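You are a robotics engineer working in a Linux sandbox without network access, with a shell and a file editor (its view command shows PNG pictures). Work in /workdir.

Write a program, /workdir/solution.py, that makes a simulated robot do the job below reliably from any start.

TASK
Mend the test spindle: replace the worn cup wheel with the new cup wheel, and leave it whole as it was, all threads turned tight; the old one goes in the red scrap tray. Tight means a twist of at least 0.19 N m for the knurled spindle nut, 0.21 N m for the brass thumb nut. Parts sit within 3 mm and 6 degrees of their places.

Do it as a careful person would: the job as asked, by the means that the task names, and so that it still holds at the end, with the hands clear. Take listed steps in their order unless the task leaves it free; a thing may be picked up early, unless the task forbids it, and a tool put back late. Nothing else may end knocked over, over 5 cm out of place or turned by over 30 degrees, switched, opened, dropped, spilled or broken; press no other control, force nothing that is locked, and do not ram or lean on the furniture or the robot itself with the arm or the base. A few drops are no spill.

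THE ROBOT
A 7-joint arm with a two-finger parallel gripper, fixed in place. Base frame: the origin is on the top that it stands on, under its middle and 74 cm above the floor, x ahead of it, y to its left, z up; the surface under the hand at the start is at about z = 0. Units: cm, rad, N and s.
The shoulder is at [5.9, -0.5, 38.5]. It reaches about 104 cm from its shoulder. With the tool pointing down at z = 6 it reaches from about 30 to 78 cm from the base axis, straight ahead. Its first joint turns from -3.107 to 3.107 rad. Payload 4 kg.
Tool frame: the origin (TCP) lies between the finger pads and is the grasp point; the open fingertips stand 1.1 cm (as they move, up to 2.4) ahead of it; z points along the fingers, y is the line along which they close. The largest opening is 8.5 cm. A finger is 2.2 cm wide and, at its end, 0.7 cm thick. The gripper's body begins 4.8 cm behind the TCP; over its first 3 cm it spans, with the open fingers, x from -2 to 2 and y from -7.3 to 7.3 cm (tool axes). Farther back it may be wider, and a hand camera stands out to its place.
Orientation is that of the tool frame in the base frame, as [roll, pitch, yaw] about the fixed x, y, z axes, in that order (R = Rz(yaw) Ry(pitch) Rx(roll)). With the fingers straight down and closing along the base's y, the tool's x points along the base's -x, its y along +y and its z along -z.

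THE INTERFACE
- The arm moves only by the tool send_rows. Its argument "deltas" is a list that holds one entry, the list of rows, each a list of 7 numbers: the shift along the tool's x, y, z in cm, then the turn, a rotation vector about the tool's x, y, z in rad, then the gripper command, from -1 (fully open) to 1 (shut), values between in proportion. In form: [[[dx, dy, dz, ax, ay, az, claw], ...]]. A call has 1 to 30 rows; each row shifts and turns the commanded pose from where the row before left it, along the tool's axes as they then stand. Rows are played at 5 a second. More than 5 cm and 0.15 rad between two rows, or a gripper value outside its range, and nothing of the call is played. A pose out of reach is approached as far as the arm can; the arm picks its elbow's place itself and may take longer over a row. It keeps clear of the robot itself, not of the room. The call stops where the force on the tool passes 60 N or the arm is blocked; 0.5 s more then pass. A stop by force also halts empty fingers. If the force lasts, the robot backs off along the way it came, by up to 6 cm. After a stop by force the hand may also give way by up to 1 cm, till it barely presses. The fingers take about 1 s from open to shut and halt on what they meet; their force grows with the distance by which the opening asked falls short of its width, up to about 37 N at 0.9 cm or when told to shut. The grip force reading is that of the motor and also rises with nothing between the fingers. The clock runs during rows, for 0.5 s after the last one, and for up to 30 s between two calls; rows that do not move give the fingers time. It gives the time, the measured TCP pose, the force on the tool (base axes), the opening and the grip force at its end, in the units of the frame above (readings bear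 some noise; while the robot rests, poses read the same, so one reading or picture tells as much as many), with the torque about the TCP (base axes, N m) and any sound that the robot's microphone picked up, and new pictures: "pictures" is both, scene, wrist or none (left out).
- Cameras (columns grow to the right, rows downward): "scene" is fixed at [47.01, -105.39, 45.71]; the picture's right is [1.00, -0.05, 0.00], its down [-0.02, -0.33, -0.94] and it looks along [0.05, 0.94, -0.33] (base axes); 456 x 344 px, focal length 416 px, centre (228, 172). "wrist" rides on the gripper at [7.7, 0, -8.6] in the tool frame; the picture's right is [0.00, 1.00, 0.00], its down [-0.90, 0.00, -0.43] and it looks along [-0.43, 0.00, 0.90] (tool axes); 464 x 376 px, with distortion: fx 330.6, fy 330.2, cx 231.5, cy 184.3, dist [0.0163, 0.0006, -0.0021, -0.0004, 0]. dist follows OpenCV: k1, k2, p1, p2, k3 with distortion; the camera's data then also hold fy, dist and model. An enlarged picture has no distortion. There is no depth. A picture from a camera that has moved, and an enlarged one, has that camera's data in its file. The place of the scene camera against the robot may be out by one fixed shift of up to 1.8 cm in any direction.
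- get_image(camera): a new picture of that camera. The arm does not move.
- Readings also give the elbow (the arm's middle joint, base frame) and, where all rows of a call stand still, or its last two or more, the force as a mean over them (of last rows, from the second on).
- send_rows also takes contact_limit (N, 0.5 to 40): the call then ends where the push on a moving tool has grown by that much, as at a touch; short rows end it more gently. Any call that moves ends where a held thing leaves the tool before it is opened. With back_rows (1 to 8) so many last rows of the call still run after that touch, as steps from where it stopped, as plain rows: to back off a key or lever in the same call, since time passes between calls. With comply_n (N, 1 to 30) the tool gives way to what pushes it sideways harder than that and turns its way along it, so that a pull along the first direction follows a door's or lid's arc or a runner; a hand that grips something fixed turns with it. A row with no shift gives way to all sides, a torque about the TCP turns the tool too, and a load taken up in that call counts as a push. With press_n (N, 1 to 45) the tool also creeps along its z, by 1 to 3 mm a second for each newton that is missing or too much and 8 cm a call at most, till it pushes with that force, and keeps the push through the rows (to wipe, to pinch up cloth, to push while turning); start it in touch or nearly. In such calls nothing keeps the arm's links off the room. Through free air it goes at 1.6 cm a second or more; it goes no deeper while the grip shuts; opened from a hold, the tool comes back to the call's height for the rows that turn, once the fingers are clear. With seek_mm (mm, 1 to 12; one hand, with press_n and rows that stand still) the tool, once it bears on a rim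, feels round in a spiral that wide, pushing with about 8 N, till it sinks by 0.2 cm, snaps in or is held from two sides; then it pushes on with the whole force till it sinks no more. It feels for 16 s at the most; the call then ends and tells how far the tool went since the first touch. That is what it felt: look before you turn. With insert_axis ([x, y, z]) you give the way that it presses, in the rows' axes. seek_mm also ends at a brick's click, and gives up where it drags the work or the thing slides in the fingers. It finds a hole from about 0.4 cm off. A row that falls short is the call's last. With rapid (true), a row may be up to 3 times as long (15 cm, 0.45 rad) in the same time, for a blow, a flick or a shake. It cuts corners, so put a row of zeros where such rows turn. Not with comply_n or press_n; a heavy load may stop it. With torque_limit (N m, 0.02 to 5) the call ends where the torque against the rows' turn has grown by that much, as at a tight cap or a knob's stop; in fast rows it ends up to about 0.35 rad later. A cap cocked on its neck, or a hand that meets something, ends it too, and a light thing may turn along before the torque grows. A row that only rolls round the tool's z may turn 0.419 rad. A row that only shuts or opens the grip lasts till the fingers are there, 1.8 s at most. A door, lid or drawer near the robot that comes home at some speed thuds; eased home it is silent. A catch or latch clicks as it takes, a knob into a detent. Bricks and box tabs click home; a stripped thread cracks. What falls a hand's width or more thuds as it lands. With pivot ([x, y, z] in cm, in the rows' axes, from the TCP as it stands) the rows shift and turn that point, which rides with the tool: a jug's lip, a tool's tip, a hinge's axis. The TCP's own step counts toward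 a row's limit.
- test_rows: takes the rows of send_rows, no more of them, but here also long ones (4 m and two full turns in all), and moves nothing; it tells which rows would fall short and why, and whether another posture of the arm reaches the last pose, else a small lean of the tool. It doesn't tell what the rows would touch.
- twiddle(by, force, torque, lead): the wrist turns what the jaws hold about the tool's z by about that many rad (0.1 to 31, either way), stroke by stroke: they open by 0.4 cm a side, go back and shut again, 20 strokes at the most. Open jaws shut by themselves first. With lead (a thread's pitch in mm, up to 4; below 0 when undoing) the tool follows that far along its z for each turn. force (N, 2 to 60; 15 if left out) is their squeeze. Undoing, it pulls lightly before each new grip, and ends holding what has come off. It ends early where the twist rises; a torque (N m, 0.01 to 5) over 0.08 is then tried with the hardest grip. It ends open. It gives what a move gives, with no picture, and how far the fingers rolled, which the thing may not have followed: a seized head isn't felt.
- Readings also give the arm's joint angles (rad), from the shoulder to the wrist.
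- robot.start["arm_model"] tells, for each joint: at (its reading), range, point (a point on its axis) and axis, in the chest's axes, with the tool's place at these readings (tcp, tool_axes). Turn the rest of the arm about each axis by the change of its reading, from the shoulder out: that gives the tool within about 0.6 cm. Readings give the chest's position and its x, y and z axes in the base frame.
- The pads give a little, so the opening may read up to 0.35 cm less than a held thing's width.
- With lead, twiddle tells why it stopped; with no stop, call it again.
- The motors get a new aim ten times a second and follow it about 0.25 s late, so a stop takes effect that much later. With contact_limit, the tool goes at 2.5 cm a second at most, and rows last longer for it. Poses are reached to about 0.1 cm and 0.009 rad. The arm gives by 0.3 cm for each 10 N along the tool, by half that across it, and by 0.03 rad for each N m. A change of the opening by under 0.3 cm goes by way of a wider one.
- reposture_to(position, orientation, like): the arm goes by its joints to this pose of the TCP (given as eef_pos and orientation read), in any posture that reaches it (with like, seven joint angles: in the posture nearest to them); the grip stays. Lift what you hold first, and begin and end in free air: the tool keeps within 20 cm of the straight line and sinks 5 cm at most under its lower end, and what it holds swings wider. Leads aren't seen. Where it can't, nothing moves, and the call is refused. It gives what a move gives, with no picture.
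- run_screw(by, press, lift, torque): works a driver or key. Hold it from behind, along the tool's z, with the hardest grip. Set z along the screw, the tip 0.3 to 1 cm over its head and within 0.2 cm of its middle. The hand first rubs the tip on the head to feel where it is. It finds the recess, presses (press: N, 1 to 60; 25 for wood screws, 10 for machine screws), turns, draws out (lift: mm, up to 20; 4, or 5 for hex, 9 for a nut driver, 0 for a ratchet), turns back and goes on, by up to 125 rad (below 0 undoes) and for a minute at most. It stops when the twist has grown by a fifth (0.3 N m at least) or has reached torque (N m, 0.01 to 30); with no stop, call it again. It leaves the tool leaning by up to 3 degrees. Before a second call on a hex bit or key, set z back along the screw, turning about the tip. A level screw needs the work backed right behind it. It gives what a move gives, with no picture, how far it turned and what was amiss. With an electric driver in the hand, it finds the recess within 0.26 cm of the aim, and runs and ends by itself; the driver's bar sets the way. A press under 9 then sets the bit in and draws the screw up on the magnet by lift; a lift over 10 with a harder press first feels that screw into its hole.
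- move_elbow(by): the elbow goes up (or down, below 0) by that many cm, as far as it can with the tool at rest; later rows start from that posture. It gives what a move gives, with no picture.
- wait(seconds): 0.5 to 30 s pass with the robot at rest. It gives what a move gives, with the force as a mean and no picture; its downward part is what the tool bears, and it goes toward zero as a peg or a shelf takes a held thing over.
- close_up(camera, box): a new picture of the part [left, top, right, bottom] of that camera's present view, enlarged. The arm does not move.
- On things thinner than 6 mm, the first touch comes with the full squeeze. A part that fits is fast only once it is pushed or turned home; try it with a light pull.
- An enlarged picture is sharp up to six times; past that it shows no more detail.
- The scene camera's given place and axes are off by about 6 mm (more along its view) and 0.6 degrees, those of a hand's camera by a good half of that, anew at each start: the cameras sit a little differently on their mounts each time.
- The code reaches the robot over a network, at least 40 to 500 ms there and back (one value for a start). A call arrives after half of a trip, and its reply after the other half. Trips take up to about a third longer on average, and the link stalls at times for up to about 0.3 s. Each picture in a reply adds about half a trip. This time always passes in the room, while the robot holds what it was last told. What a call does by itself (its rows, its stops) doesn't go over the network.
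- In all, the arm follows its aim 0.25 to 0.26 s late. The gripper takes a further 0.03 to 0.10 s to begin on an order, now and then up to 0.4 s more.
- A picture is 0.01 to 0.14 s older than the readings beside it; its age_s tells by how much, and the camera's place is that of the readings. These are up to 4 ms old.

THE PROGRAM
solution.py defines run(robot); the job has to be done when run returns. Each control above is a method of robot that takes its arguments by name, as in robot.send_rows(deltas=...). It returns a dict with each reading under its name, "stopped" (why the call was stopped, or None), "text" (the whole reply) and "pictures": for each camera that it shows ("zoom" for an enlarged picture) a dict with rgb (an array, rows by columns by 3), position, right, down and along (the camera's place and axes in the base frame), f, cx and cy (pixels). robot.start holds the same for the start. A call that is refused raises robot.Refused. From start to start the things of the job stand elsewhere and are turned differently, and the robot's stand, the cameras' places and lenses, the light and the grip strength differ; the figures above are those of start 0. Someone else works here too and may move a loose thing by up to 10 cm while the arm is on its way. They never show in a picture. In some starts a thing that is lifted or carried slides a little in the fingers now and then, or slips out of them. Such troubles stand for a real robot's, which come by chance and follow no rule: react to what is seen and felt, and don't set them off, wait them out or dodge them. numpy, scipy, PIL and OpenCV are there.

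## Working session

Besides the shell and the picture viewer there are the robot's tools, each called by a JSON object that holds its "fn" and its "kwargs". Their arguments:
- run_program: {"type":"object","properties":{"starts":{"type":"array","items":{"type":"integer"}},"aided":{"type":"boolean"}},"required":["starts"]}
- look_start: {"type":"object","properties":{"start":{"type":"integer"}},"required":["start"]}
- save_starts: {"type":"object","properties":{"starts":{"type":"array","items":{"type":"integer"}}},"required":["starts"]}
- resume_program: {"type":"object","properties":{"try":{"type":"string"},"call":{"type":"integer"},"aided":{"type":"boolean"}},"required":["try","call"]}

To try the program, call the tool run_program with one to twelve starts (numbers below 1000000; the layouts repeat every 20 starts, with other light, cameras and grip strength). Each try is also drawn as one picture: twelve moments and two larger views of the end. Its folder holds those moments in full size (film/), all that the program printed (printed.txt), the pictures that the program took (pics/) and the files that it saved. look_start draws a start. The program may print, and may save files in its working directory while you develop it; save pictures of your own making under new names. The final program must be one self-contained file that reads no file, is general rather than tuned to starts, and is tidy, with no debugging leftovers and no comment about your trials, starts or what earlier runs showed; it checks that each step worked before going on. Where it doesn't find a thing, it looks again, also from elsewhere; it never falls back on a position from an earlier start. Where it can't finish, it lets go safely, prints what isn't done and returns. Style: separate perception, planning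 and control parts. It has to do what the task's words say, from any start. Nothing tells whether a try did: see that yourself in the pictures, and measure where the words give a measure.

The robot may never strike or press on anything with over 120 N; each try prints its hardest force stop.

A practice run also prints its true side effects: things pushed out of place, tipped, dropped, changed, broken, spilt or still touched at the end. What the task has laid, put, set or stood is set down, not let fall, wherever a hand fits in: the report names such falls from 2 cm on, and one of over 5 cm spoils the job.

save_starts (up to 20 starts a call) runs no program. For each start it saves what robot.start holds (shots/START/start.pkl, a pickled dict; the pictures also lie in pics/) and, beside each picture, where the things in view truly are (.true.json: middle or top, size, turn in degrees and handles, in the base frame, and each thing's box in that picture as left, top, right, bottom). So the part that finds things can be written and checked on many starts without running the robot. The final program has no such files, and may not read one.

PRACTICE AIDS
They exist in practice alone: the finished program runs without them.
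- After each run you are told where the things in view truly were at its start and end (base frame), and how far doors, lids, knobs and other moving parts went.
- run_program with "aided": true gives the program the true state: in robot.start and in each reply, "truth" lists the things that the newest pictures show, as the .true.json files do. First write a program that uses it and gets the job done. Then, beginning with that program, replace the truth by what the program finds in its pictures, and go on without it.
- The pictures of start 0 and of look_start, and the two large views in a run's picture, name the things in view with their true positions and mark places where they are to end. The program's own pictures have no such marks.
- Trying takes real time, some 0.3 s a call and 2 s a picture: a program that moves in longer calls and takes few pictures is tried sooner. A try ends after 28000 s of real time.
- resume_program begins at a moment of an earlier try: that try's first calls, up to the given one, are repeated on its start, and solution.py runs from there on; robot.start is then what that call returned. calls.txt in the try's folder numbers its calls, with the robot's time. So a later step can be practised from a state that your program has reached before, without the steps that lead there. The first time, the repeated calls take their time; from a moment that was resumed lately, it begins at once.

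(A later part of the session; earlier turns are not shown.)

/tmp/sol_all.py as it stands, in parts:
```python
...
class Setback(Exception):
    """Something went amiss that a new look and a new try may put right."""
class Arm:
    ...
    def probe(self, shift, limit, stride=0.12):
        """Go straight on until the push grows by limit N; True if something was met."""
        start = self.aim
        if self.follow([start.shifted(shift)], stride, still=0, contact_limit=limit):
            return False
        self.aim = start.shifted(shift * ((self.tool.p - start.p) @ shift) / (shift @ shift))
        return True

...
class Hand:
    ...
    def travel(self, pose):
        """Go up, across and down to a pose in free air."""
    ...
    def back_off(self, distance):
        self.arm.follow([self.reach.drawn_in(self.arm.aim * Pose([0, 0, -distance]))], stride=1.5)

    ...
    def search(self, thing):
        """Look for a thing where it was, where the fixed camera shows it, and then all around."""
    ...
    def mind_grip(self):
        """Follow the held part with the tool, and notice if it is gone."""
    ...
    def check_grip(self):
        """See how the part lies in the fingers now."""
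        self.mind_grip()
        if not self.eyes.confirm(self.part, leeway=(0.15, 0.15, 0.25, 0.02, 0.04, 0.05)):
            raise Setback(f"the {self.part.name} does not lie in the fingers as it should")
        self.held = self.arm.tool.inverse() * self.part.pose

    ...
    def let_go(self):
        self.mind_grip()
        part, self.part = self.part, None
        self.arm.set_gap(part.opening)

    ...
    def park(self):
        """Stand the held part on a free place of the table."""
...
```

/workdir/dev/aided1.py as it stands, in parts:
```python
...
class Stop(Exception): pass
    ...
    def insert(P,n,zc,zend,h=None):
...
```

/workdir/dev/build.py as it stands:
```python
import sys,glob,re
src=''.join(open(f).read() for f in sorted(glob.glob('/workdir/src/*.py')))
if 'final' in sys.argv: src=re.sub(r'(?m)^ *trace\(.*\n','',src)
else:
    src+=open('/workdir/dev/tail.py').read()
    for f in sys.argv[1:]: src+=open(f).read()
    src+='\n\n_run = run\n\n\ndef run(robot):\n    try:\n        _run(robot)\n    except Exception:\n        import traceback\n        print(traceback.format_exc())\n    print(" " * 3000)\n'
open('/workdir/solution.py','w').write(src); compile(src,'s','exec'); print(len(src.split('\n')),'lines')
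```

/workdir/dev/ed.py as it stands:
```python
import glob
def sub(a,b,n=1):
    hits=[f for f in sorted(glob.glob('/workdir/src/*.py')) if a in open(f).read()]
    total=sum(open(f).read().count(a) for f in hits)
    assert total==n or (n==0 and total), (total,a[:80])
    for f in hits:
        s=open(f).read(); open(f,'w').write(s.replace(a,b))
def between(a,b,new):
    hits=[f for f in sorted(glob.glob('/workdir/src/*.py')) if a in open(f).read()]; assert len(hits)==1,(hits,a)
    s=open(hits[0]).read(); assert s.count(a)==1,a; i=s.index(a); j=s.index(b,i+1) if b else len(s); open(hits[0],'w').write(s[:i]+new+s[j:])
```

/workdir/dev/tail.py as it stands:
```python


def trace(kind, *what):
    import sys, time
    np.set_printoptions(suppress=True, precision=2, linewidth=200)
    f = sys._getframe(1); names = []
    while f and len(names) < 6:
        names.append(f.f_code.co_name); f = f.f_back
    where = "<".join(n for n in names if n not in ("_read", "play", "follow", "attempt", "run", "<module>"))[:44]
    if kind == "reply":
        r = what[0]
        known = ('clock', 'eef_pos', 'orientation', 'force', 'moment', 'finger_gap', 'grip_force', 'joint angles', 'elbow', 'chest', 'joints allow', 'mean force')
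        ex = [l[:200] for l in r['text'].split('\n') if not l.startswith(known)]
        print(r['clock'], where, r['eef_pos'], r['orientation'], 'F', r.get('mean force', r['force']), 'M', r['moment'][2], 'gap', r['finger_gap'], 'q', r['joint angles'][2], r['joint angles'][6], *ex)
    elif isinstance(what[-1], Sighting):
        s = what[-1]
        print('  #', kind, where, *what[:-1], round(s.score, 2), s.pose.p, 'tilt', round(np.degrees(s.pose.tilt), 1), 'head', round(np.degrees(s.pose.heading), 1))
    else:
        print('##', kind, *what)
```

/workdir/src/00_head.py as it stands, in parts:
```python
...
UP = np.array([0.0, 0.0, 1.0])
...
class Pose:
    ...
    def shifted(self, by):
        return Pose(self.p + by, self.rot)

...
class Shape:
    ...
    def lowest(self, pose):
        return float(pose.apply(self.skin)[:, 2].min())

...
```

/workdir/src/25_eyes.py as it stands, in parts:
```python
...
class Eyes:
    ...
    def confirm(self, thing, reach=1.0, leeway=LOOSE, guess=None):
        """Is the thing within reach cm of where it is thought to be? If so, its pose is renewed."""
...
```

```bash
cd /workdir && grep -n "step fit the new" -A 70 runs/013_start21/printed.txt | cut -c1-230; cat dev/m.py; cat dev/data.py
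```

```text
188:## step fit the new cup wheel
189-439.8 move<travel<reach_for [63.91, -28.48, 21.27] [3.138, 0.002, -1.677] F [0.0, -0.7, -0.2] M -0.03 gap 2.81 q 0.04 -1.199
190-441.6 move<travel<reach_for [69.21, -24.5, 21.28] [3.14, 0.004, -1.829] F [0.22, 0.28, 0.2] M -0.01 gap 2.81 q 0.08 -1.428
191-447.7 move<travel<reach_for [69.16, -24.63, 8.61] [3.14, 0.004, -1.829] F [0.25, 0.0, -0.02] M -0.03 gap 2.81 q 0.084 -1.414
192-  # confirm confirm<reach_for<pick<fit new cup wheel 0.05 [ 73.41 -26.81  -0.08] tilt 3.8 head 0.0
193-452.7 move<travel<overlook [61.04, -21.02, 36.13] [-3.14, -0.354, -0.367] F [-0.01, -0.05, 0.52] M 0.01 gap 2.81 q -0.332 -0.168
194-454.5 set_gap<overlook<search<reach_for [61.05, -21.02, 36.11] [-3.14, -0.354, -0.367] F [-0.11, -0.05, 0.06] M 0.0 gap 8.52 q -0.33 -0.168
195-  # spot spot<search<reach_for<pick<fit new cup wheel 0.93 [ 75.8  -30.62   0.  ] tilt 0.0 head 0.0
196-  # confirm confirm<spot<search<reach_for<pick<fit new cup wheel 0.92 [ 75.69 -30.62   0.  ] tilt 0.0 head 0.0
197-459.4 move<travel<reach_for [71.32, -31.78, 11.91] [-3.14, -0.204, -1.051] F [0.32, 0.13, 0.11] M 0.01 gap 8.52 q -0.04 -0.738
198-461.7 move<travel<reach_for [71.31, -31.82, 8.58] [-3.14, -0.206, -1.05] F [-0.23, 0.38, -0.08] M 0.01 gap 8.52 q -0.033 -0.744
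199-463.6 set_gap<reach_for<pick<fit [71.31, -31.8, 8.57] [-3.141, -0.198, -1.05] F [0.09, 0.05, 0.1] M 0.02 gap 2.85 q -0.035 -0.74
200-  # confirm confirm<reach_for<pick<fit new cup wheel 0.89 [ 75.74 -30.49  -0.03] tilt 1.0 head -0.3
201-465.1 move<reach_for<pick [71.6, -32.09, 7.03] [-3.136, -0.187, -1.052] F [-0.04, -0.05, -0.02] M 0.03 gap 2.85 q -0.042 -0.728
202-466.9 probe<reach_for<pick [71.83, -32.48, 4.11] [-3.135, -0.187, -1.052] F [0.8, 0.6, -0.5] M -0.01 gap 2.85 q -0.037 -0.724
203-468.4 set_gap<close_on<pick<fit [71.84, -32.45, 4.14] [-3.138, -0.187, -1.053] F [0.82, 0.39, 0.44] M -0.01 gap 1.35 q -0.037 -0.724
204-  # confirm confirm<check_grip<take_hold<pick<fit new cup wheel 0.85 [ 75.67 -30.49  -0.09] tilt 0.5 head -0.1
205-470.0 probe<pick<fit [71.76, -32.44, 5.12] [-3.136, -0.187, -1.051] F [0.5, -0.1, -4.2] M -0.02 gap 1.35 q -0.037 -0.721
206-Trying again: the new cup wheel needs a squarer grip.
207-473.9 move<travel<set_down [70.31, -6.71, 8.33] [3.138, -0.19, -0.004] F [-0.13, 0.45, -4.16] M -0.02 gap 1.35 q -0.295 -0.157
208-475.7 move<travel<set_down [70.27, -6.61, 6.26] [3.138, -0.19, -0.004] F [0.08, 0.02, -3.92] M 0.01 gap 1.35 q -0.281 -0.164
209-477.9 probe<set_down<park [70.25, -6.67, 5.63] [-3.14, -0.192, -0.005] F [-0.3, 0.2, 0.1] M 0.0 gap 1.44 q -0.281 -0.161 stopped in row 8: the force on the tool changed by as much as was asked; the commanded pose now lies on t
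210-479.3 set_gap<let_go<set_down<park [70.24, -6.71, 5.63] [-3.141, -0.192, -0.005] F [-0.11, -0.09, 0.04] M 0.01 gap 2.84 q -0.281 -0.161
211-481.2 back_off<set_down<park [69.31, -6.7, 10.53] [-3.141, -0.19, -0.005] F [-0.14, 0.07, 0.24] M 0.01 gap 2.84 q -0.3 -0.148
212-  # confirm confirm<set_down<park<free_hand new cup wheel 0.49 [70.6  -2.39  1.68] tilt 1.1 head 59.5
213-485.1 move<travel<overlook [64.87, -2.29, 36.06] [-3.14, -0.159, -0.033] F [-0.05, 0.19, 0.31] M -0.01 gap 2.84 q -0.389 -0.161
214-486.9 set_gap<overlook<search<set_down [64.86, -2.29, 36.02] [-3.14, -0.157, -0.033] F [0.15, -0.01, -0.12] M -0.01 gap 8.43 q -0.389 -0.161
215-  # spot spot<search<set_down<park<free_hand new cup wheel 0.94 [70.64 -2.53  0.  ] tilt 0.0 head 0.0
216-  # confirm confirm<spot<search<set_down<park<free_hand new cup wheel 0.95 [70.58 -2.49 -0.  ] tilt 0.0 head 0.0
217-489.5 back_off<free_hand [64.03, -2.32, 40.95] [-3.14, -0.159, -0.033] F [-0.24, 0.16, 0.39] M 0.01 gap 8.43 q -0.393 -0.14
218-493.8 move<travel<reach_for [70.5, 1.9, 10.79] [-3.138, 0.004, -0.005] F [0.16, -0.1, -0.09] M -0.03 gap 8.43 q -0.302 -0.197
219-495.7 move<travel<reach_for [70.64, 1.77, 8.55] [-3.138, 0.004, 0.003] F [0.19, 0.2, -0.35] M -0.01 gap 8.43 q -0.297 -0.188
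220-497.5 set_gap<reach_for<pick<fit [70.61, 1.8, 8.54] [3.139, -0.002, 0.002] F [0.01, -0.11, -0.06] M -0.02 gap 2.81 q -0.291 -0.195
221-  # confirm confirm<reach_for<pick<fit new cup wheel 0.88 [70.65 -2.45  0.07] tilt 0.6 head 0.0
222-499.1 move<reach_for<pick [70.66, 1.79, 7.25] [-3.131, 0.0, 0.004] F [0.12, -0.29, -0.43] M -0.01 gap 2.81 q -0.295 -0.187
223-500.9 probe<reach_for<pick [70.52, 1.9, 4.24] [-3.133, 0.0, 0.004] F [-0.2, 0.0, -1.0] M 0.02 gap 2.81 q -0.305 -0.202
224-502.5 set_gap<close_on<pick<fit [70.52, 1.9, 4.25] [-3.136, 0.0, 0.004] F [0.54, 0.01, 0.23] M -0.05 gap 1.32 q -0.304 -0.206
225-  # confirm confirm<check_grip<take_hold<pick<fit new cup wheel 0.73 [70.49 -2.4   0.05] tilt 0.4 head 0.0
226-504.2 probe<pick<fit [70.65, 1.93, 5.24] [-3.135, 0.002, 0.002] F [1.4, -0.8, -3.9] M 0.01 gap 1.32 q -0.305 -0.202
227-509.5 move<travel<slip_on [47.93, -18.73, 20.74] [3.137, 0.0, 0.004] F [-0.16, -0.29, -4.13] M 0.01 gap 1.32 q -0.372 0.159
228-511.9 move<travel<slip_on [47.93, -18.8, 17.33] [3.137, 0.002, 0.004] F [0.05, 0.22, -4.08] M 0.01 gap 1.32 q -0.379 0.108
229-  # confirm confirm<check_grip<slip_on<fit new cup wheel 0.79 [ 47.9  -23.17  13.22] tilt 0.2 head 0.0
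230-513.4 move<slip_on<fit [48.13, -18.72, 16.33] [-3.141, -0.002, 0.003] F [0.19, -0.3, -4.45] M 0.0 gap 1.32 q -0.372 0.103
231-514.6 move<slip_on<fit [48.02, -18.74, 16.12] [-3.141, -0.002, 0.003] F [-0.25, 0.19, -4.16] M 0.0 gap 1.32 q -0.37 0.103
232-521.2 probe<slip_on<fit [47.95, -18.76, 12.55] [-3.142, -0.004, 0.007] F [1.5, 0.6, -3.4] M 0.09 gap 1.32 q -0.332 0.08
233-526.3 probe<slip_on<fit [47.95, -18.76, 10.23] [3.14, -0.002, 0.005] F [0.6, 0.3, -3.1] M 0.04 gap 1.32 q -0.302 0.063 stopped in row 22: the force on the tool changed by as much as was asked; the commanded pose now lies on th
234-527.5 rest<slip_on<fit [47.96, -18.76, 10.23] [3.14, -0.002, 0.005] F [0.85, -0.33, -2.65] M 0.01 gap 1.32 q -0.302 0.063
235-  # confirm confirm<check_grip<slip_on<fit new cup wheel 0.73 [ 47.92 -23.12   6.09] tilt 0.4 head 0.1
236-529.0 set_gap<let_go<fit [47.95, -18.76, 10.23] [3.14, -0.002, 0.005] F [0.07, 0.05, -0.68] M 0.02 gap 2.82 q -0.302 0.063
237-530.8 back_off<fit [47.96, -18.77, 15.35] [3.14, -0.002, 0.005] F [0.19, -0.56, 0.29] M 0.01 gap 2.82 q -0.351 0.105
238-  # confirm confirm<fit new cup wheel 0.88 [ 47.92 -23.11   6.07] tilt 0.5 head 0.1
239-## step fit the wheel flange
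240-534.7 move<travel<reach_for [28.43, -24.57, 18.86] [3.14, -0.01, -0.749] F [-0.59, -0.17, 0.05] M 0.01 gap 2.82 q -0.208 -0.093
241-540.1 move<travel<reach_for [28.36, -24.53, 7.81] [3.14, -0.008, -0.757] F [-0.25, -0.42, -0.13] M -0.03 gap 2.82 q -0.054 -0.162
242-541.5 set_gap<reach_for<pick<fit [28.36, -24.53, 7.81] [3.14, -0.008, -0.757] F [0.17, 0.06, -0.04] M 0.01 gap 4.07 q -0.054 -0.162
243-  # confirm confirm<reach_for<pick<fit wheel flange 0.96 [ 28.48 -24.56   0.02] tilt 0.6 head 134.9
244-543.1 move<reach_for<pick [28.35, -24.52, 6.32] [3.14, -0.008, -0.757] F [-0.05, -0.34, -0.28] M 0.03 gap 4.07 q -0.037 -0.166
245-544.9 probe<reach_for<pick [28.44, -24.56, 3.38] [3.14, -0.008, -0.757] F [-0.9, -0.1, 1.2] M 0.01 gap 4.07 q -0.007 -0.168
246-546.5 set_gap<close_on<pick<fit [28.43, -24.54, 3.38] [3.14, -0.008, -0.757] F [0.06, 0.3, 0.36] M 0.01 gap 2.61 q -0.007 -0.168
247-  # confirm confirm<check_grip<take_hold<pick<fit wheel flange 0.83 [ 28.47 -24.6    0.06] tilt 0.4 head 134.9
248-548.1 probe<pick<fit [28.49, -24.6, 4.3] [3.14, -0.008, -0.757] F [0.8, 0.0, -1.7] M -0.01 gap 2.61 q -0.016 -0.166
249-552.5 move<travel<slip_on [47.8, -23.02, 19.72] [3.136, -0.003, 0.293] F [0.38, 0.16, -1.04] M -0.02 gap 2.61 q -0.461 0.464
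250-554.9 move<travel<slip_on [47.99, -23.02, 16.47] [3.136, -0.003, 0.293] F [0.4, 0.1, -1.26] M 0.01 gap 2.61 q -0.445 0.424
251-  # confirm confirm<check_grip<slip_on<fit wheel flange 0.84 [ 47.98 -23.06  13.12] tilt 0.1 head -165.0
252-556.4 move<slip_on<fit [48.03, -23.01, 15.57] [3.136, -0.003, 0.293] F [0.18, 0.02, -1.18] M 0.02 gap 2.61 q -0.436 0.417
253-557.6 move<slip_on<fit [48.02, -23.14, 15.39] [3.134, -0.003, 0.293] F [0.1, -0.14, -1.16] M 0.01 gap 2.61 q -0.433 0.419
254-561.6 probe<slip_on<fit [48.08, -23.16, 13.59] [3.136, -0.003, 0.294] F [-1.0, 0.8, -0.7] M -0.01 gap 2.61 q -0.414 0.407 stopped in row 17: the force on the tool changed by as much as was asked; the commanded pose now lies on
255-562.8 rest<slip_on<fit [48.08, -23.16, 13.61] [3.136, -0.003, 0.294] F [-0.35, 0.33, -1.24] M 0.02 gap 2.61 q -0.414 0.407
256-  # confirm confirm<check_grip<slip_on<fit wheel flange 0.85 [ 48.08 -23.18  10.35] tilt 0.4 head -164.9
257-582.8 seek<slip_on<fit [47.97, -23.16, 10.57] [3.136, -0.012, 0.291] F [-1.33, 0.97, 5.83] M -0.04 gap 2.61 q -0.368 0.4 the tool went since the first touch: [-0.11, -0.02, -0.04]
258-584.3 probe<slip_on<fit [47.99, -23.17, 10.55] [3.136, -0.014, 0.293] F [-0.2, -0.5, 0.5] M 0.0 gap 2.61 q -0.37 0.401 stopped in row 4: the force on the tool changed by as much as was asked; the commanded pose now lies on the
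import sys,numpy as np,cv2,os
from PIL import Image
# usage: m.py out cols scale files...
out,cols,sc=sys.argv[1],int(sys.argv[2]),float(sys.argv[3])
ims=[]
for f in sys.argv[4:]:
    im=np.array(Image.open(f).convert('RGB')); im=cv2.resize(im,None,fx=sc,fy=sc,interpolation=cv2.INTER_CUBIC if sc>1 else cv2.INTER_AREA)
    cv2.putText(im,os.path.basename(f)[:-4],(3,12),0,0.45,(255,255,0),1); ims.append(im)
H=max(i.shape[0] for i in ims);W=max(i.shape[1] for i in ims)
rows=(len(ims)+cols-1)//cols
M=np.zeros((rows*H,cols*W,3),np.uint8)
for k,i in enumerate(ims): M[k//cols*H:k//cols*H+i.shape[0],k%cols*W:k%cols*W+i.shape[1]]=i
Image.fromarray(M).save(out)
import json,glob,re,os,numpy as np,cv2
from PIL import Image
np.set_printoptions(suppress=True,linewidth=200,precision=3)
def pic(f):
    d=json.load(open(f[:-4]+'.json')); d['rgb']=np.array(Image.open(f).convert('RGB')); return d
def pics(D): return sorted(glob.glob(D+'/pics/*.png'),key=lambda f:(int(os.path.basename(f).split('_')[0]),f))
def overlay(view,items,sc=1.0,gamma=0.7,txt=''):
    im=(255*(view.rgb/255)**gamma); im[view.clear==0]=im[view.clear==0]*0.8+[0,0,40]
    im=cv2.resize(im.clip(0,255).astype(np.uint8),None,fx=sc,fy=sc,interpolation=cv2.INTER_CUBIC if sc>=1 else cv2.INTER_AREA)
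    for sh,po in items:
        for u in view.trace(sh,po)[1]:
            v=np.round((u+.5)*sc-.5).astype(int); im[max(v[1],0):v[1]+1+(sc>1.4),max(v[0],0):v[0]+1+(sc>1.4)]=(255,0,255)
    cv2.putText(im,txt,(3,12),0,0.4,(0,255,0),1)
    return im
def sheet(ims,cols,out='dev/a.png'):
    H=max(i.shape[0] for i in ims);W=max(i.shape[1] for i in ims); rows=(len(ims)+cols-1)//cols
    M=np.zeros((rows*H,cols*W,3),np.uint8)
    for k,i in enumerate(ims): M[k//cols*H:k//cols*H+i.shape[0],k%cols*W:k%cols*W+i.shape[1]]=i
    Image.fromarray(M).save(out)
def load(g):
    src=''.join(open(f).read() for f in sorted(glob.glob('/workdir/src/*.py')))
    src+=open('/workdir/dev/tail.py').read()
    open('/tmp/sol_all.py','w').write(src); exec(compile(src,'/tmp/sol_all.py','exec'),g)
def truth0(s):
    T={}
    for c in ['scene','wrist']:
        for t in json.load(open(f'/workdir/shots/{s%20}/pics/000_{c}.true.json'))['things']: T[t['name']]=t
    return T
def frames(D,g):
    """pictures of an aided1 run, with tool pose, gap, in-hand label and section"""
    from scipy.spatial.transform import Rotation as Rot
    Pose=g['Pose']; reads=[]; sec=''
    for l in open(D+'/printed.txt'):
        m=re.search(r' [\d.]+ (\[[^]]*\]) (\[[^]]*\]) F .* gap (\S+)',l)
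        if m: reads.append(dict(p=np.array(eval(m[1])),R=Rot.from_euler('xyz',eval(m[2])).as_matrix(),gap=float(m[3]),sec=sec,held=None))
        elif l.startswith('## INHAND'):
            m=re.match(r'## INHAND (\w+) \[(.*?)\] tilt (\d+)',l); reads[-1]['held']=(m[1],np.array(m[2].split(),float),int(m[3]))
        elif re.match('## (SURVEY|UNDO|HOOD|FLANGE|WORN|NEW|KNURLED|BRASS)',l): sec=l[3:].strip()
    out=[];k=0;C=None
    for f in pics(D):
        if 'scene' in f: continue
        d=json.load(open(f[:-4]+'.json')); cam=Pose(d['position'],np.c_[d['right'],d['down'],d['along']])
        if C is None: C=Pose(reads[0]['p'],reads[0]['R']).inverse()*cam
        t=cam*C.inverse()
        ok=lambda r:np.linalg.norm(r['p']-t.p)<0.16 and np.abs(r['R']-t.rot).max()<0.01
        j=k
        while j<len(reads) and not ok(reads[j]): j+=1
        if j==len(reads): continue
        if out and j==k and out[-1]['held'] is None and j+1<len(reads) and reads[j+1]['held'] and ok(reads[j+1]): j+=1
        elif not(reads[j]['sec'].endswith('ON') and 'zoom' in f and reads[j]['gap']>4.3):
            i=j
            while i<len(reads) and ok(reads[i]):
                if reads[i]['held'] and i>k: j=i;break
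                i+=1
        k=j; out.append(dict(reads[j],f=f,tool=t,C=C))
    return out
```

```bash
cd /workdir && ls runs/013_start21/pics | grep png | tr '\n' ' '; grep -h "roll<tighten" -B1 -A1 runs/013_start20/printed.txt | cut -c1-200; nproc; free -g
```

```text
000_scene.png 000_wrist.png 001_scene.png 004_wrist.png 005_wrist.png 008_wrist.png 010_wrist.png 013_wrist.png 015_zoom.png 018_zoom.png 020_zoom.png 023_wrist.png 024_scene.png 027_wrist.png 028_zoom.png 029_scene.png 032_wrist.png 033_zoom.png 037_zoom.png 101_zoom.png 110_zoom.png 113_wrist.png 118_wrist.png 126_wrist.png 130_zoom.png 186_zoom.png 194_zoom.png 198_zoom.png 203_zoom.png 211_zoom.png 215_zoom.png 219_wrist.png 223_zoom.png 224_wrist.png 230_zoom.png 235_zoom.png 238_wrist.png 239_zoom.png 244_zoom.png 248_wrist.png 255_zoom.png 258_wrist.png 259_zoom.png 265_zoom.png 269_wrist.png 273_wrist.png 280_wrist.png 283_zoom.png 287_zoom.png 291_zoom.png 296_zoom.png 301_zoom.png 306_zoom.png 309_zoom.png 313_zoom.png 317_zoom.png 322_zoom.png 327_zoom.png 382_zoom.png 386_wrist.png 390_wrist.png 395_wrist.png 400_wrist.png 404_wrist.png 407_wrist.png 412_zoom.png 416_zoom.png 420_zoom.png 425_zoom.png 498_zoom.png 501_wrist.png 502_zoom.png 736.7 roll<screw_on<fit [45.98, -13.37, 12.82] [-3.14, -0.002, -2.792] F [-0.9, 0.7, 0.5] M -0.22 gap 3.62 q 0.55 -1.874 stopped in row 15: the torque grew by the amount asked; the commanded pose is n
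738.2 roll<tighten<screw_on<fit [45.98, -13.37, 12.82] [-3.14, -0.002, -2.8] F [-0.44, -0.15, -0.12] M 0.2 gap 3.62 q 0.552 -1.881
739.6 roll<tighten<screw_on<fit [45.98, -13.37, 12.82] [-3.14, -0.002, -2.828] F [-0.22, 0.09, -0.2] M 0.24 gap 3.62 q 0.559 -1.902
741.1 roll<tighten<screw_on<fit [45.98, -13.37, 12.82] [-3.14, -0.002, -2.847] F [-0.24, -0.08, 0.0] M 0.19 gap 3.62 q 0.564 -1.916
742.6 roll<tighten<screw_on<fit [45.98, -13.37, 12.81] [-3.14, -0.002, -2.873] F [-0.17, -0.76, -0.35] M 0.23 gap 3.62 q 0.572 -1.937
744.0 roll<tighten<screw_on<fit [45.98, -13.36, 12.81] [-3.14, -0.001, -2.897] F [-1.08, 1.77, 0.54] M 0.27 gap 3.62 q 0.579 -1.957
745.5 roll<tighten<screw_on<fit [45.98, -13.36, 12.81] [-3.138, -0.002, -2.918] F [-0.41, 3.25, 0.42] M 0.27 gap 3.62 q 0.586 -1.974
746.9 roll<tighten<screw_on<fit [45.98, -13.36, 12.81] [-3.138, -0.001, -2.948] F [-0.55, 3.01, 0.63] M 0.33 gap 3.62 q 0.593 -1.997
748.4 set_gap<screw_on<fit [46.01, -13.47, 12.78] [-3.138, -0.002, -2.956] F [-0.15, 0.57, 0.03] M 0.0 gap 5.08 q 0.597 -2.002
--
958.7 roll<screw_on<fit [51.81, -19.18, 15.91] [-3.138, -0.003, 0.897] F [1.4, -0.6, 0.6] M -0.12 gap 2.7 q -0.848 0.653 stopped in row 3: the torque grew by the amount asked; the commanded pose is no
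960.1 roll<tighten<screw_on<fit [51.81, -19.19, 15.91] [-3.138, -0.003, 0.886] F [0.17, -0.68, 0.65] M 0.07 gap 2.7 q -0.846 0.642
961.6 roll<tighten<screw_on<fit [51.81, -19.18, 15.91] [-3.138, -0.004, 0.862] F [-0.12, -0.29, 0.25] M 0.13 gap 2.7 q -0.841 0.623
963.1 roll<tighten<screw_on<fit [51.81, -19.19, 15.9] [-3.138, -0.006, 0.838] F [2.48, -0.44, 0.05] M 0.13 gap 2.7 q -0.834 0.602
964.5 roll<tighten<screw_on<fit [51.81, -19.19, 15.9] [-3.138, -0.005, 0.812] F [0.96, -0.03, -0.31] M 0.12 gap 2.7 q -0.829 0.581
966.0 roll<tighten<screw_on<fit [51.81, -19.19, 15.9] [-3.138, -0.005, 0.789] F [0.7, -0.53, 0.34] M 0.11 gap 2.7 q -0.824 0.562
967.5 roll<tighten<screw_on<fit [51.81, -19.19, 15.9] [-3.138, -0.005, 0.766] F [-0.24, 0.05, 0.52] M 0.12 gap 2.7 q -0.817 0.543
969.0 roll<tighten<screw_on<fit [51.8, -19.19, 15.9] [-3.138, -0.009, 0.737] F [2.43, -0.26, -0.21] M 0.16 gap 2.67 q -0.812 0.518
970.4 roll<tighten<screw_on<fit [51.79, -19.19, 15.9] [3.141, -0.011, 0.714] F [3.35, -1.47, 0.09] M 0.17 gap 2.67 q -0.805 0.497
971.9 roll<tighten<screw_on<fit [51.8, -19.19, 15.9] [-3.14, -0.005, 0.691] F [0.94, 0.21, 0.46] M 0.22 gap 2.73 q -0.798 0.478
973.3 roll<tighten<screw_on<fit [51.79, -19.19, 15.9] [-3.138, -0.005, 0.665] F [0.58, 0.17, 0.59] M 0.11 gap 2.73 q -0.791 0.459
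974.8 roll<tighten<screw_on<fit [51.8, -19.18, 15.9] [-3.14, -0.005, 0.639] F [0.87, -2.45, -0.05] M 0.24 gap 2.73 q -0.784 0.436
976.3 roll<tighten<screw_on<fit [51.8, -19.17, 15.9] [-3.142, -0.005, 0.62] F [1.04, -2.83, 0.09] M 0.22 gap 2.73 q -0.778 0.417
977.8 roll<tighten<screw_on<fit [51.79, -19.18, 15.9] [3.141, -0.007, 0.592] F [2.78, -1.59, -0.14] M 0.28 gap 2.73 q -0.771 0.393
979.2 roll<tighten<screw_on<fit [51.79, -19.18, 15.9] [3.141, -0.009, 0.574] F [2.45, 0.28, 0.0] M 0.18 gap 2.73 q -0.766 0.38
980.7 roll<tighten<screw_on<fit [51.78, -19.18, 15.9] [3.141, -0.009, 0.545] F [2.59, 0.0, 0.05] M 0.38 gap 2.73 q -0.759 0.356
982.2 roll<tighten<screw_on<fit [51.78, -19.18, 15.9] [3.141, -0.007, 0.516] F [3.68, -0.66, -0.05] M 0.35 gap 2.73 q -0.75 0.333
984.1 set_gap<screw_on<fit [51.67, -19.23, 16.02] [-3.141, -0.007, 0.506] F [1.25, -0.38, -0.88] M -0.01 gap 4.3 q -0.75 0.325
2
               total        used        free      shared  buff/cache   available
Mem:               3           0           3           0           0           3
Swap:              0           0           0
```

```bash
cd /workdir && P=runs/013_start21/pics; python dev/m.py dev/a.png 3 1 $P/265_zoom.png $P/269_wrist.png $P/273_wrist.png $P/280_wrist.png $P/283_zoom.png $P/258_wrist.png; sed -n 250,285p runs/013_start21/calls.txt | cut -c1-160; ls $P | tail -90 | head -20
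```

```text
250 554.9 s send_rows
251 555.0 s close_up
252 556.4 s send_rows
253 557.6 s send_rows
254 561.6 s send_rows
255 562.8 s send_rows
256 563.0 s close_up
257 582.8 s send_rows
258 584.3 s send_rows
259 585.5 s send_rows
260 585.6 s close_up
261 587.0 s send_rows
262 588.9 s send_rows
263 589.0 s close_up
264 592.9 s send_rows
265 598.4 s send_rows
266 599.9 s send_rows
267 600.0 s close_up
268 601.4 s send_rows
269 603.6 s send_rows
270 605.0 s send_rows
271 605.1 s close_up
272 606.5 s send_rows
273 611.2 s send_rows
274 613.5 s send_rows
275 613.7 s close_up
276 615.1 s send_rows
277 616.3 s send_rows
278 619.2 s send_rows
279 620.5 s send_rows
280 620.6 s close_up
281 622.0 s send_rows
282 624.5 s send_rows
283 625.8 s send_rows
284 627.2 s send_rows
285 628.0 s send_rows
198_zoom.json
198_zoom.png
203_zoom.json
203_zoom.png
211_zoom.json
211_zoom.png
215_zoom.json
215_zoom.png
219_wrist.json
219_wrist.png
223_zoom.json
223_zoom.png
224_wrist.json
224_wrist.png
230_zoom.json
230_zoom.png
235_zoom.json
235_zoom.png
238_wrist.json
238_wrist.png
```

View /workdir/dev/a.png

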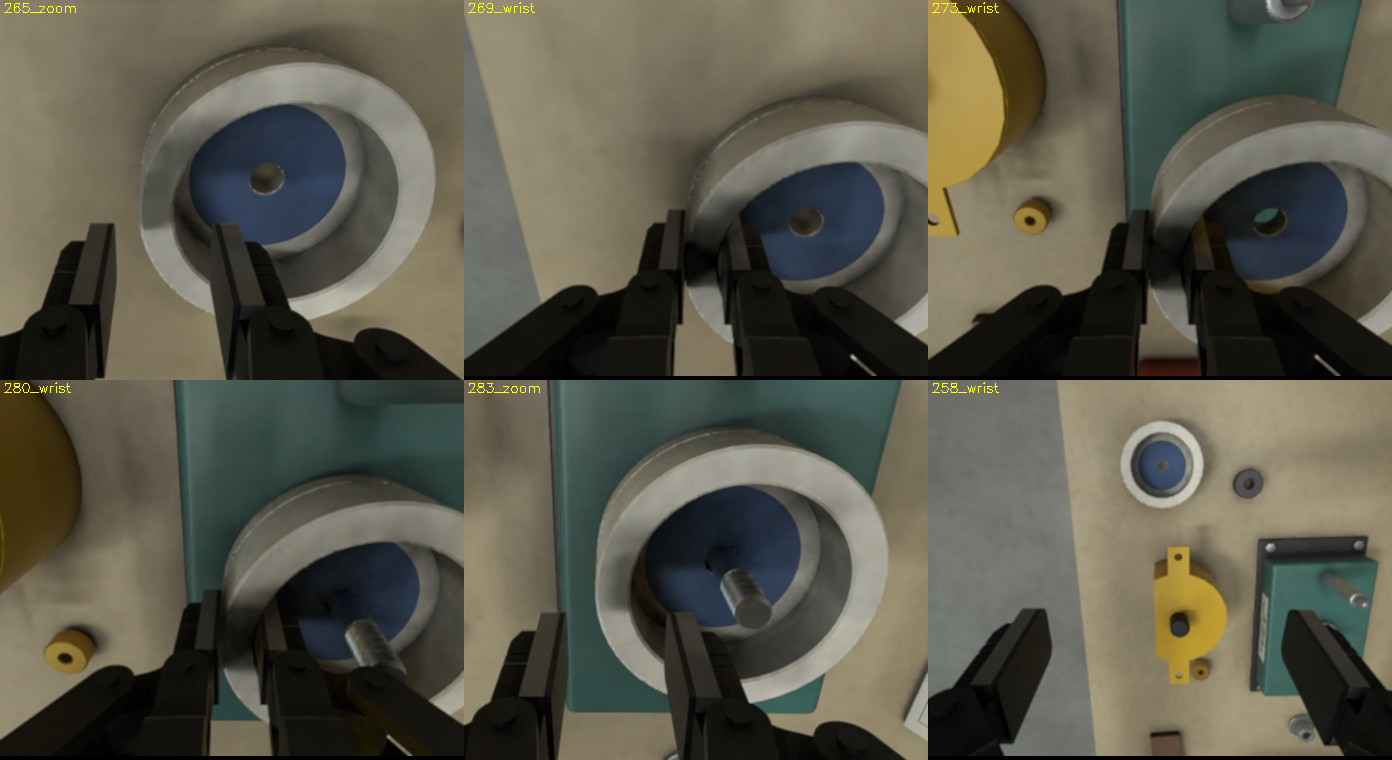

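```bash
cd /workdir && P=runs/013_start21/pics; python dev/m.py dev/a.png 3 1 $P/238_wrist.png $P/244_zoom.png $P/248_wrist.png $P/255_zoom.png $P/258_wrist.png $P/259_zoom.png; ls runs/013_start21 runs/013_start21/film
```

```text
runs/013_start21:
calls.txt
film
film.png
pics
printed.txt
solution.py

runs/013_start21/film:
00_0s.png
01_36s.png
02_61s.png
03_109s.png
04_154s.png
05_224s.png
06_312s.png
07_440s.png
08_583s.png
09_718s.png
10_844s.png
11_970s.png
```

View /workdir/dev/a.png

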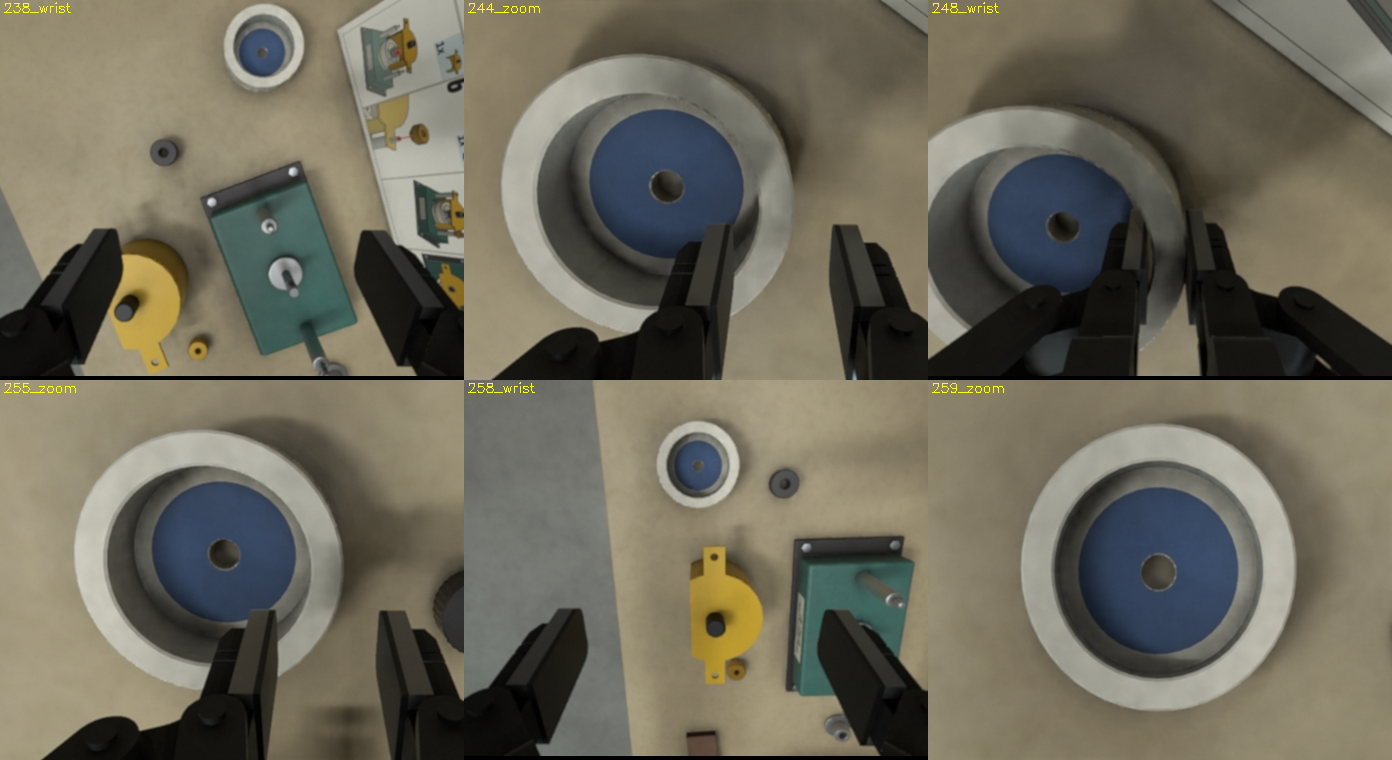

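```bash
cd /workdir && grep -l -E "left the tool|thud" runs/*/printed.txt; grep -h -E -B3 -A3 "left the tool|thud" runs/*/printed.txt | cut -c1-330 | head -70
```

```text
runs/011_start12/printed.txt
runs/012_start11/printed.txt
go[50.17, 23.12, 19.13] 143.8 [50.19, 23.15, 19.52] [3.138, -0.002, 2.588] F [-0.7, 0.2, -1.0] M [0.0, -0.02, 0.0] gap 2.75 38.4 ['mean force: [-0.23, -0.32, -0.85]']
## INHAND brass [-0.04 -0.05  2.22] tilt 1 gap 2.75
go[50.17, 23.12, 20.0] 145.1 [50.13, 23.11, 20.51] [3.138, 0.0, 2.588] F [-0.1, 0.2, -0.7] M [-0.02, -0.02, -0.03] gap 2.75 38.0 []
rows 149.8 [56.27, 10.08, 20.4] [-3.14, 0.002, 0.218] F [-0.2, 0.2, -0.7] M [0.01, 0.02, 0.01] gap 0.0 30.2 ['mean force: [0.41, 0.32, -0.12]', 'heard: thud', 'stopped in row 19: the held thing left the tool; the commanded pose is now the measured one']
## ODD stopped in row 19: the held thing left the tool; the commanded pose is now the measured one
 151.5 [56.26, 10.08, 20.38] [-3.14, 0.002, 0.218] F [-0.2, 0.8, 0.2] M [-0.01, 0.02, 0.0] gap 0.0 30.4 ['mean force: [-0.04, 0.22, 0.07]']
   TRUE new cup wheel [19.8, 24.9, 2.0] 101.0 0 [0.0, 4.0]
   TRUE wheel flange [42.0, 23.1, 8.5] 0.0 0 [7.2, 9.8]
--
rows 158.1 [53.03, 21.83, 15.76] [-3.138, 0.002, 1.578] F [0.3, -0.4, -0.1] M [0.01, -0.04, 0.0] gap 4.59 0.0 ['mean force: [0.32, 0.0, -0.4]']
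rows 159.9 [53.03, 21.83, 15.79] [-3.138, 0.002, 1.578] F [-0.6, 0.1, 1.0] M [0.01, 0.07, -0.03] gap 2.4 39.0 ['mean force: [-0.1, -0.25, 0.12]']
## INHAND hood [ 0.1  -0.01  5.39] tilt 1 gap 2.4
go[53.02, 21.88, 18.5] 162.7 [52.9, 21.9, 18.47] [-3.14, 0.002, 1.578] F [0.1, 0.1, -1.0] M [0.01, -0.02, -0.01] gap 0.0 21.9 ['mean force: [0.26, 0.17, 0.26]', 'stopped in row 10: the held thing left the tool; the commanded pose is now the measured one']
## ODD stopped in row 10: the held thing left the tool; the commanded pose is now the measured one
 164.3 [52.9, 21.9, 18.46] [-3.138, 0.002, 1.578] F [-0.6, 0.5, 0.5] M [0.0, 0.01, 0.03] gap 0.0 21.9 ['mean force: [-0.09, 0.12, -0.06]']
   TRUE new cup wheel [81.4, 18.4, 2.0] 81.0 0 [0.0, 4.0]
   TRUE wheel flange [53.0, 21.9, 8.5] 180.0 0 [7.2, 9.8]
```

```bash
cd /workdir && grep -h -E -A14 "left the tool" runs/011_start12/printed.txt runs/012_start11/printed.txt | grep TRUE | cut -c1-200; for r in 013_start20 013_start21 013_start33; do grep -E "probe<set_down|step " runs/$r/printed.txt | cut -c1-170; done
```

```text
   TRUE new cup wheel [19.8, 24.9, 2.0] 101.0 0 [0.0, 4.0]
   TRUE wheel flange [42.0, 23.1, 8.5] 0.0 0 [7.2, 9.8]
   TRUE wheel hood [42.0, 24.6, 10.4] 0.0 1 [5.2, 15.7]
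   TRUE knurled spindle nut [42.0, 23.1, 10.9] 0.0 0 [9.8, 11.9]
   TRUE brass thumb nut [55.5, 12.1, 0.9] -81.0 0 [0.0, 1.8]
   TRUE worn cup wheel [42.0, 23.1, 8.0] 0.0 0 [6.0, 10.0]
   TRUE scrap None 0.0 None None
   TRUE spindle leaflet [36.3, 56.8, 13.3] 3.0 0 [0.0, 26.5]
   TRUE red scrap tray [78.0, 24.6, 1.5] 0.0 0 [0.0, 3.0]
   TRUE welded test plate [68.0, 2.1, 0.7] 4.0 0 [0.0, 1.5]
   TRUE new cup wheel [19.8, 24.9, 2.0] 101.0 0 [0.0, 4.0]
   TRUE wheel flange [42.0, 23.1, 8.5] 0.0 0 [7.2, 9.8]
   TRUE wheel hood [42.0, 24.6, 10.4] 0.0 1 [5.2, 15.7]
   TRUE new cup wheel [81.4, 18.4, 2.0] 81.0 0 [0.0, 4.0]
   TRUE wheel flange [53.0, 21.9, 8.5] 180.0 0 [7.2, 9.8]
   TRUE wheel hood [53.0, 20.6, 10.4] 180.0 3 [5.0, 15.8]
   TRUE knurled spindle nut [53.0, 21.9, 10.9] 180.0 0 [9.8, 11.9]
   TRUE brass thumb nut [39.8, 35.8, 0.9] 79.0 0 [0.0, 1.8]
   TRUE worn cup wheel [53.0, 21.9, 8.0] 180.0 0 [6.0, 10.0]
   TRUE scrap None 180.0 None None
   TRUE spindle leaflet [48.9, -10.7, 13.3] -179.0 0 [0.0, 26.5]
   TRUE welded test plate [27.0, 42.9, 0.7] -176.0 0 [0.0, 1.5]
   TRUE red scrap tray [17.0, 20.4, 1.5] 180.0 0 [0.0, 3.0]
## step find the spindle
## step find the scrap tray
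## step find the new cup wheel
## step take off the brass thumb nut
212.9 probe<set_down<park [53.57, -34.1, 2.89] [3.14, 0.0, -0.712] F [-0.3, -0.1, 0.1] M -0.03 gap 2.77 q -0.328 -0.386 stopped in row 19: the force on the tool changed b
## step take off the wheel hood
247.3 probe<set_down<park [32.41, -26.97, 10.41] [-3.139, -0.058, 0.786] F [-0.9, -0.1, -2.0] M 0.03 gap 2.39 q -0.635 0.815 stopped in row 18: the force on the tool chan
## step take off the knurled spindle nut
402.6 probe<set_down<park [59.48, -27.5, 2.89] [3.134, -0.001, -0.459] F [0.6, 0.7, -0.6] M -0.01 gap 3.48 q -0.26 -0.209 stopped in row 18: the force on the tool changed
## step take off the wheel flange
440.8 probe<set_down<park [35.58, -41.57, 3.35] [-3.136, -0.037, -1.047] F [0.2, 0.1, 0.1] M 0.01 gap 2.48 q -0.103 -0.25 stopped in row 20: the force on the tool changed
## step lay the worn cup wheel in the scrap tray
482.6 probe<set_down<scrap [67.48, -36.13, 4.57] [-3.135, 0.0, 1.314] F [0.3, -0.2, -3.4] M -0.01 gap 1.26 q -0.642 1.684 stopped in row 17: the force on the tool changed
## step fit the new cup wheel
## step fit the wheel flange
## step fit the knurled spindle nut
## step fit the wheel hood
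## step fit the brass thumb nut
## step check the spindle and clear the hand
## step find the spindle
## step find the scrap tray
## step find the new cup wheel
## step take off the brass thumb nut
185.3 probe<set_down<park [40.04, -7.58, 2.82] [-3.14, 0.005, -0.194] F [-0.6, 0.0, 0.7] M -0.01 gap 2.71 q -0.084 -0.602 stopped in row 20: the force on the tool changed
## step take off the wheel hood
216.2 probe<set_down<park [52.0, -3.8, 10.41] [-3.14, -0.051, -1.58] F [-0.7, -1.0, -4.2] M -0.03 gap 2.4 q -0.077 -1.705 stopped in row 19: the force on the tool changed
## step take off the knurled spindle nut
357.6 probe<set_down<park [68.09, -13.49, 2.93] [3.142, 0.004, -0.244] F [0.4, 0.5, 0.2] M -0.05 gap 3.45 q -0.274 -0.215 stopped in row 20: the force on the tool changed
## step take off the wheel flange
391.9 probe<set_down<park [28.44, -24.45, 3.41] [3.14, -0.002, -0.794] F [-0.7, 0.3, 0.5] M -0.01 gap 2.59 q -0.01 -0.225 stopped in row 20: the force on the tool changed
## step lay the worn cup wheel in the scrap tray
429.5 probe<set_down<scrap [11.88, -29.2, 4.49] [3.136, 0.003, -0.002] F [0.4, -0.5, -3.7] M -0.02 gap 1.25 q 0.049 0.812 stopped in row 19: the force on the tool changed
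## step fit the new cup wheel
477.9 probe<set_down<park [70.25, -6.67, 5.63] [-3.14, -0.192, -0.005] F [-0.3, 0.2, 0.1] M 0.0 gap 1.44 q -0.281 -0.161 stopped in row 8: the force on the tool changed b
## step fit the wheel flange
## step fit the knurled spindle nut
## step fit the wheel hood
## step fit the brass thumb nut
## step check the spindle and clear the hand
## step find the spindle
## step find the scrap tray
## step find the new cup wheel
## step take off the brass thumb nut
177.0 probe<set_down<park [39.48, -7.54, 2.81] [3.142, -0.002, -0.18] F [-0.2, -0.7, 1.0] M 0.02 gap 2.71 q -0.04 -0.473 stopped in row 20: the force on the tool changed 
## step take off the wheel hood
206.7 probe<set_down<park [51.97, -3.83, 10.39] [-3.135, -0.059, -1.574] F [-0.6, 0.2, -2.1] M -0.02 gap 2.43 q 0.003 -1.625 stopped in row 19: the force on the tool chan
## step take off the knurled spindle nut
339.6 probe<set_down<park [67.94, -19.53, 2.94] [-3.14, 0.008, -0.244] F [-0.3, 0.0, 0.7] M -0.01 gap 3.48 q -0.267 -0.096 stopped in row 19: the force on the tool change
## step take off the wheel flange
372.6 probe<set_down<park [28.47, -24.54, 3.42] [-3.142, -0.025, 0.787] F [0.6, 0.3, -0.7] M -0.01 gap 2.53 q -0.098 0.796 stopped in row 18: the force on the tool change
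## step lay the worn cup wheel in the scrap tray
409.8 probe<set_down<scrap [12.86, -28.48, 5.03] [-3.133, 0.005, -2.88] F [-0.6, 0.1, -4.2] M 0.0 gap 1.31 q -0.059 -0.977 stopped in row 15: the force on the tool change
## step fit the new cup wheel
442.1 probe<set_down<park [68.89, -12.02, 4.33] [3.133, -0.606, -0.258] F [-0.1, 0.4, -3.3] M -0.02 gap 1.48 q 0.155 -0.295 stopped in row 18: the force on the tool chang
## step fit the wheel flange
## step fit the knurled spindle nut
## step fit the wheel hood
## step fit the brass thumb nut
## step check the spindle and clear the hand
```

```bash
cd /workdir && cat > /tmp/e.py <<'E'
import sys; sys.path.insert(0,'/workdir/dev')
from ed import *
between('    def set_down(self, tool):','    def park(self):','''    def lower(self, floor):
        """Let the held part sink until it stands at this height, or on whatever lies between."""
        part = self.part
        for _ in range(5):
            before = part.shape.lowest(part.pose)
            touched = self.arm.probe(UP * (floor - 0.8 - before), 2.5)
            self.mind_grip()
            if not touched:
                break
            if not floor + 0.15 < part.shape.lowest(part.pose) < before - 0.05:
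                return
        raise Setback(f"nothing bore the {part.name} where it was to stand")

    def set_down(self, tool):
        """Lower the held part until it stands, let go of it, and see where it is."""
        part = self.part
        floor = part.shape.lowest(tool * self.held)
        self.travel(tool.shifted(UP * 2.0))
        self.check_grip()
        self.lower(floor)
        self.let_go()
        self.back_off(5.0)
        if not self.eyes.confirm(part):
            self.search(part)

''')
E
python /tmp/e.py && python dev/build.py
```

```text
1416 lines
```

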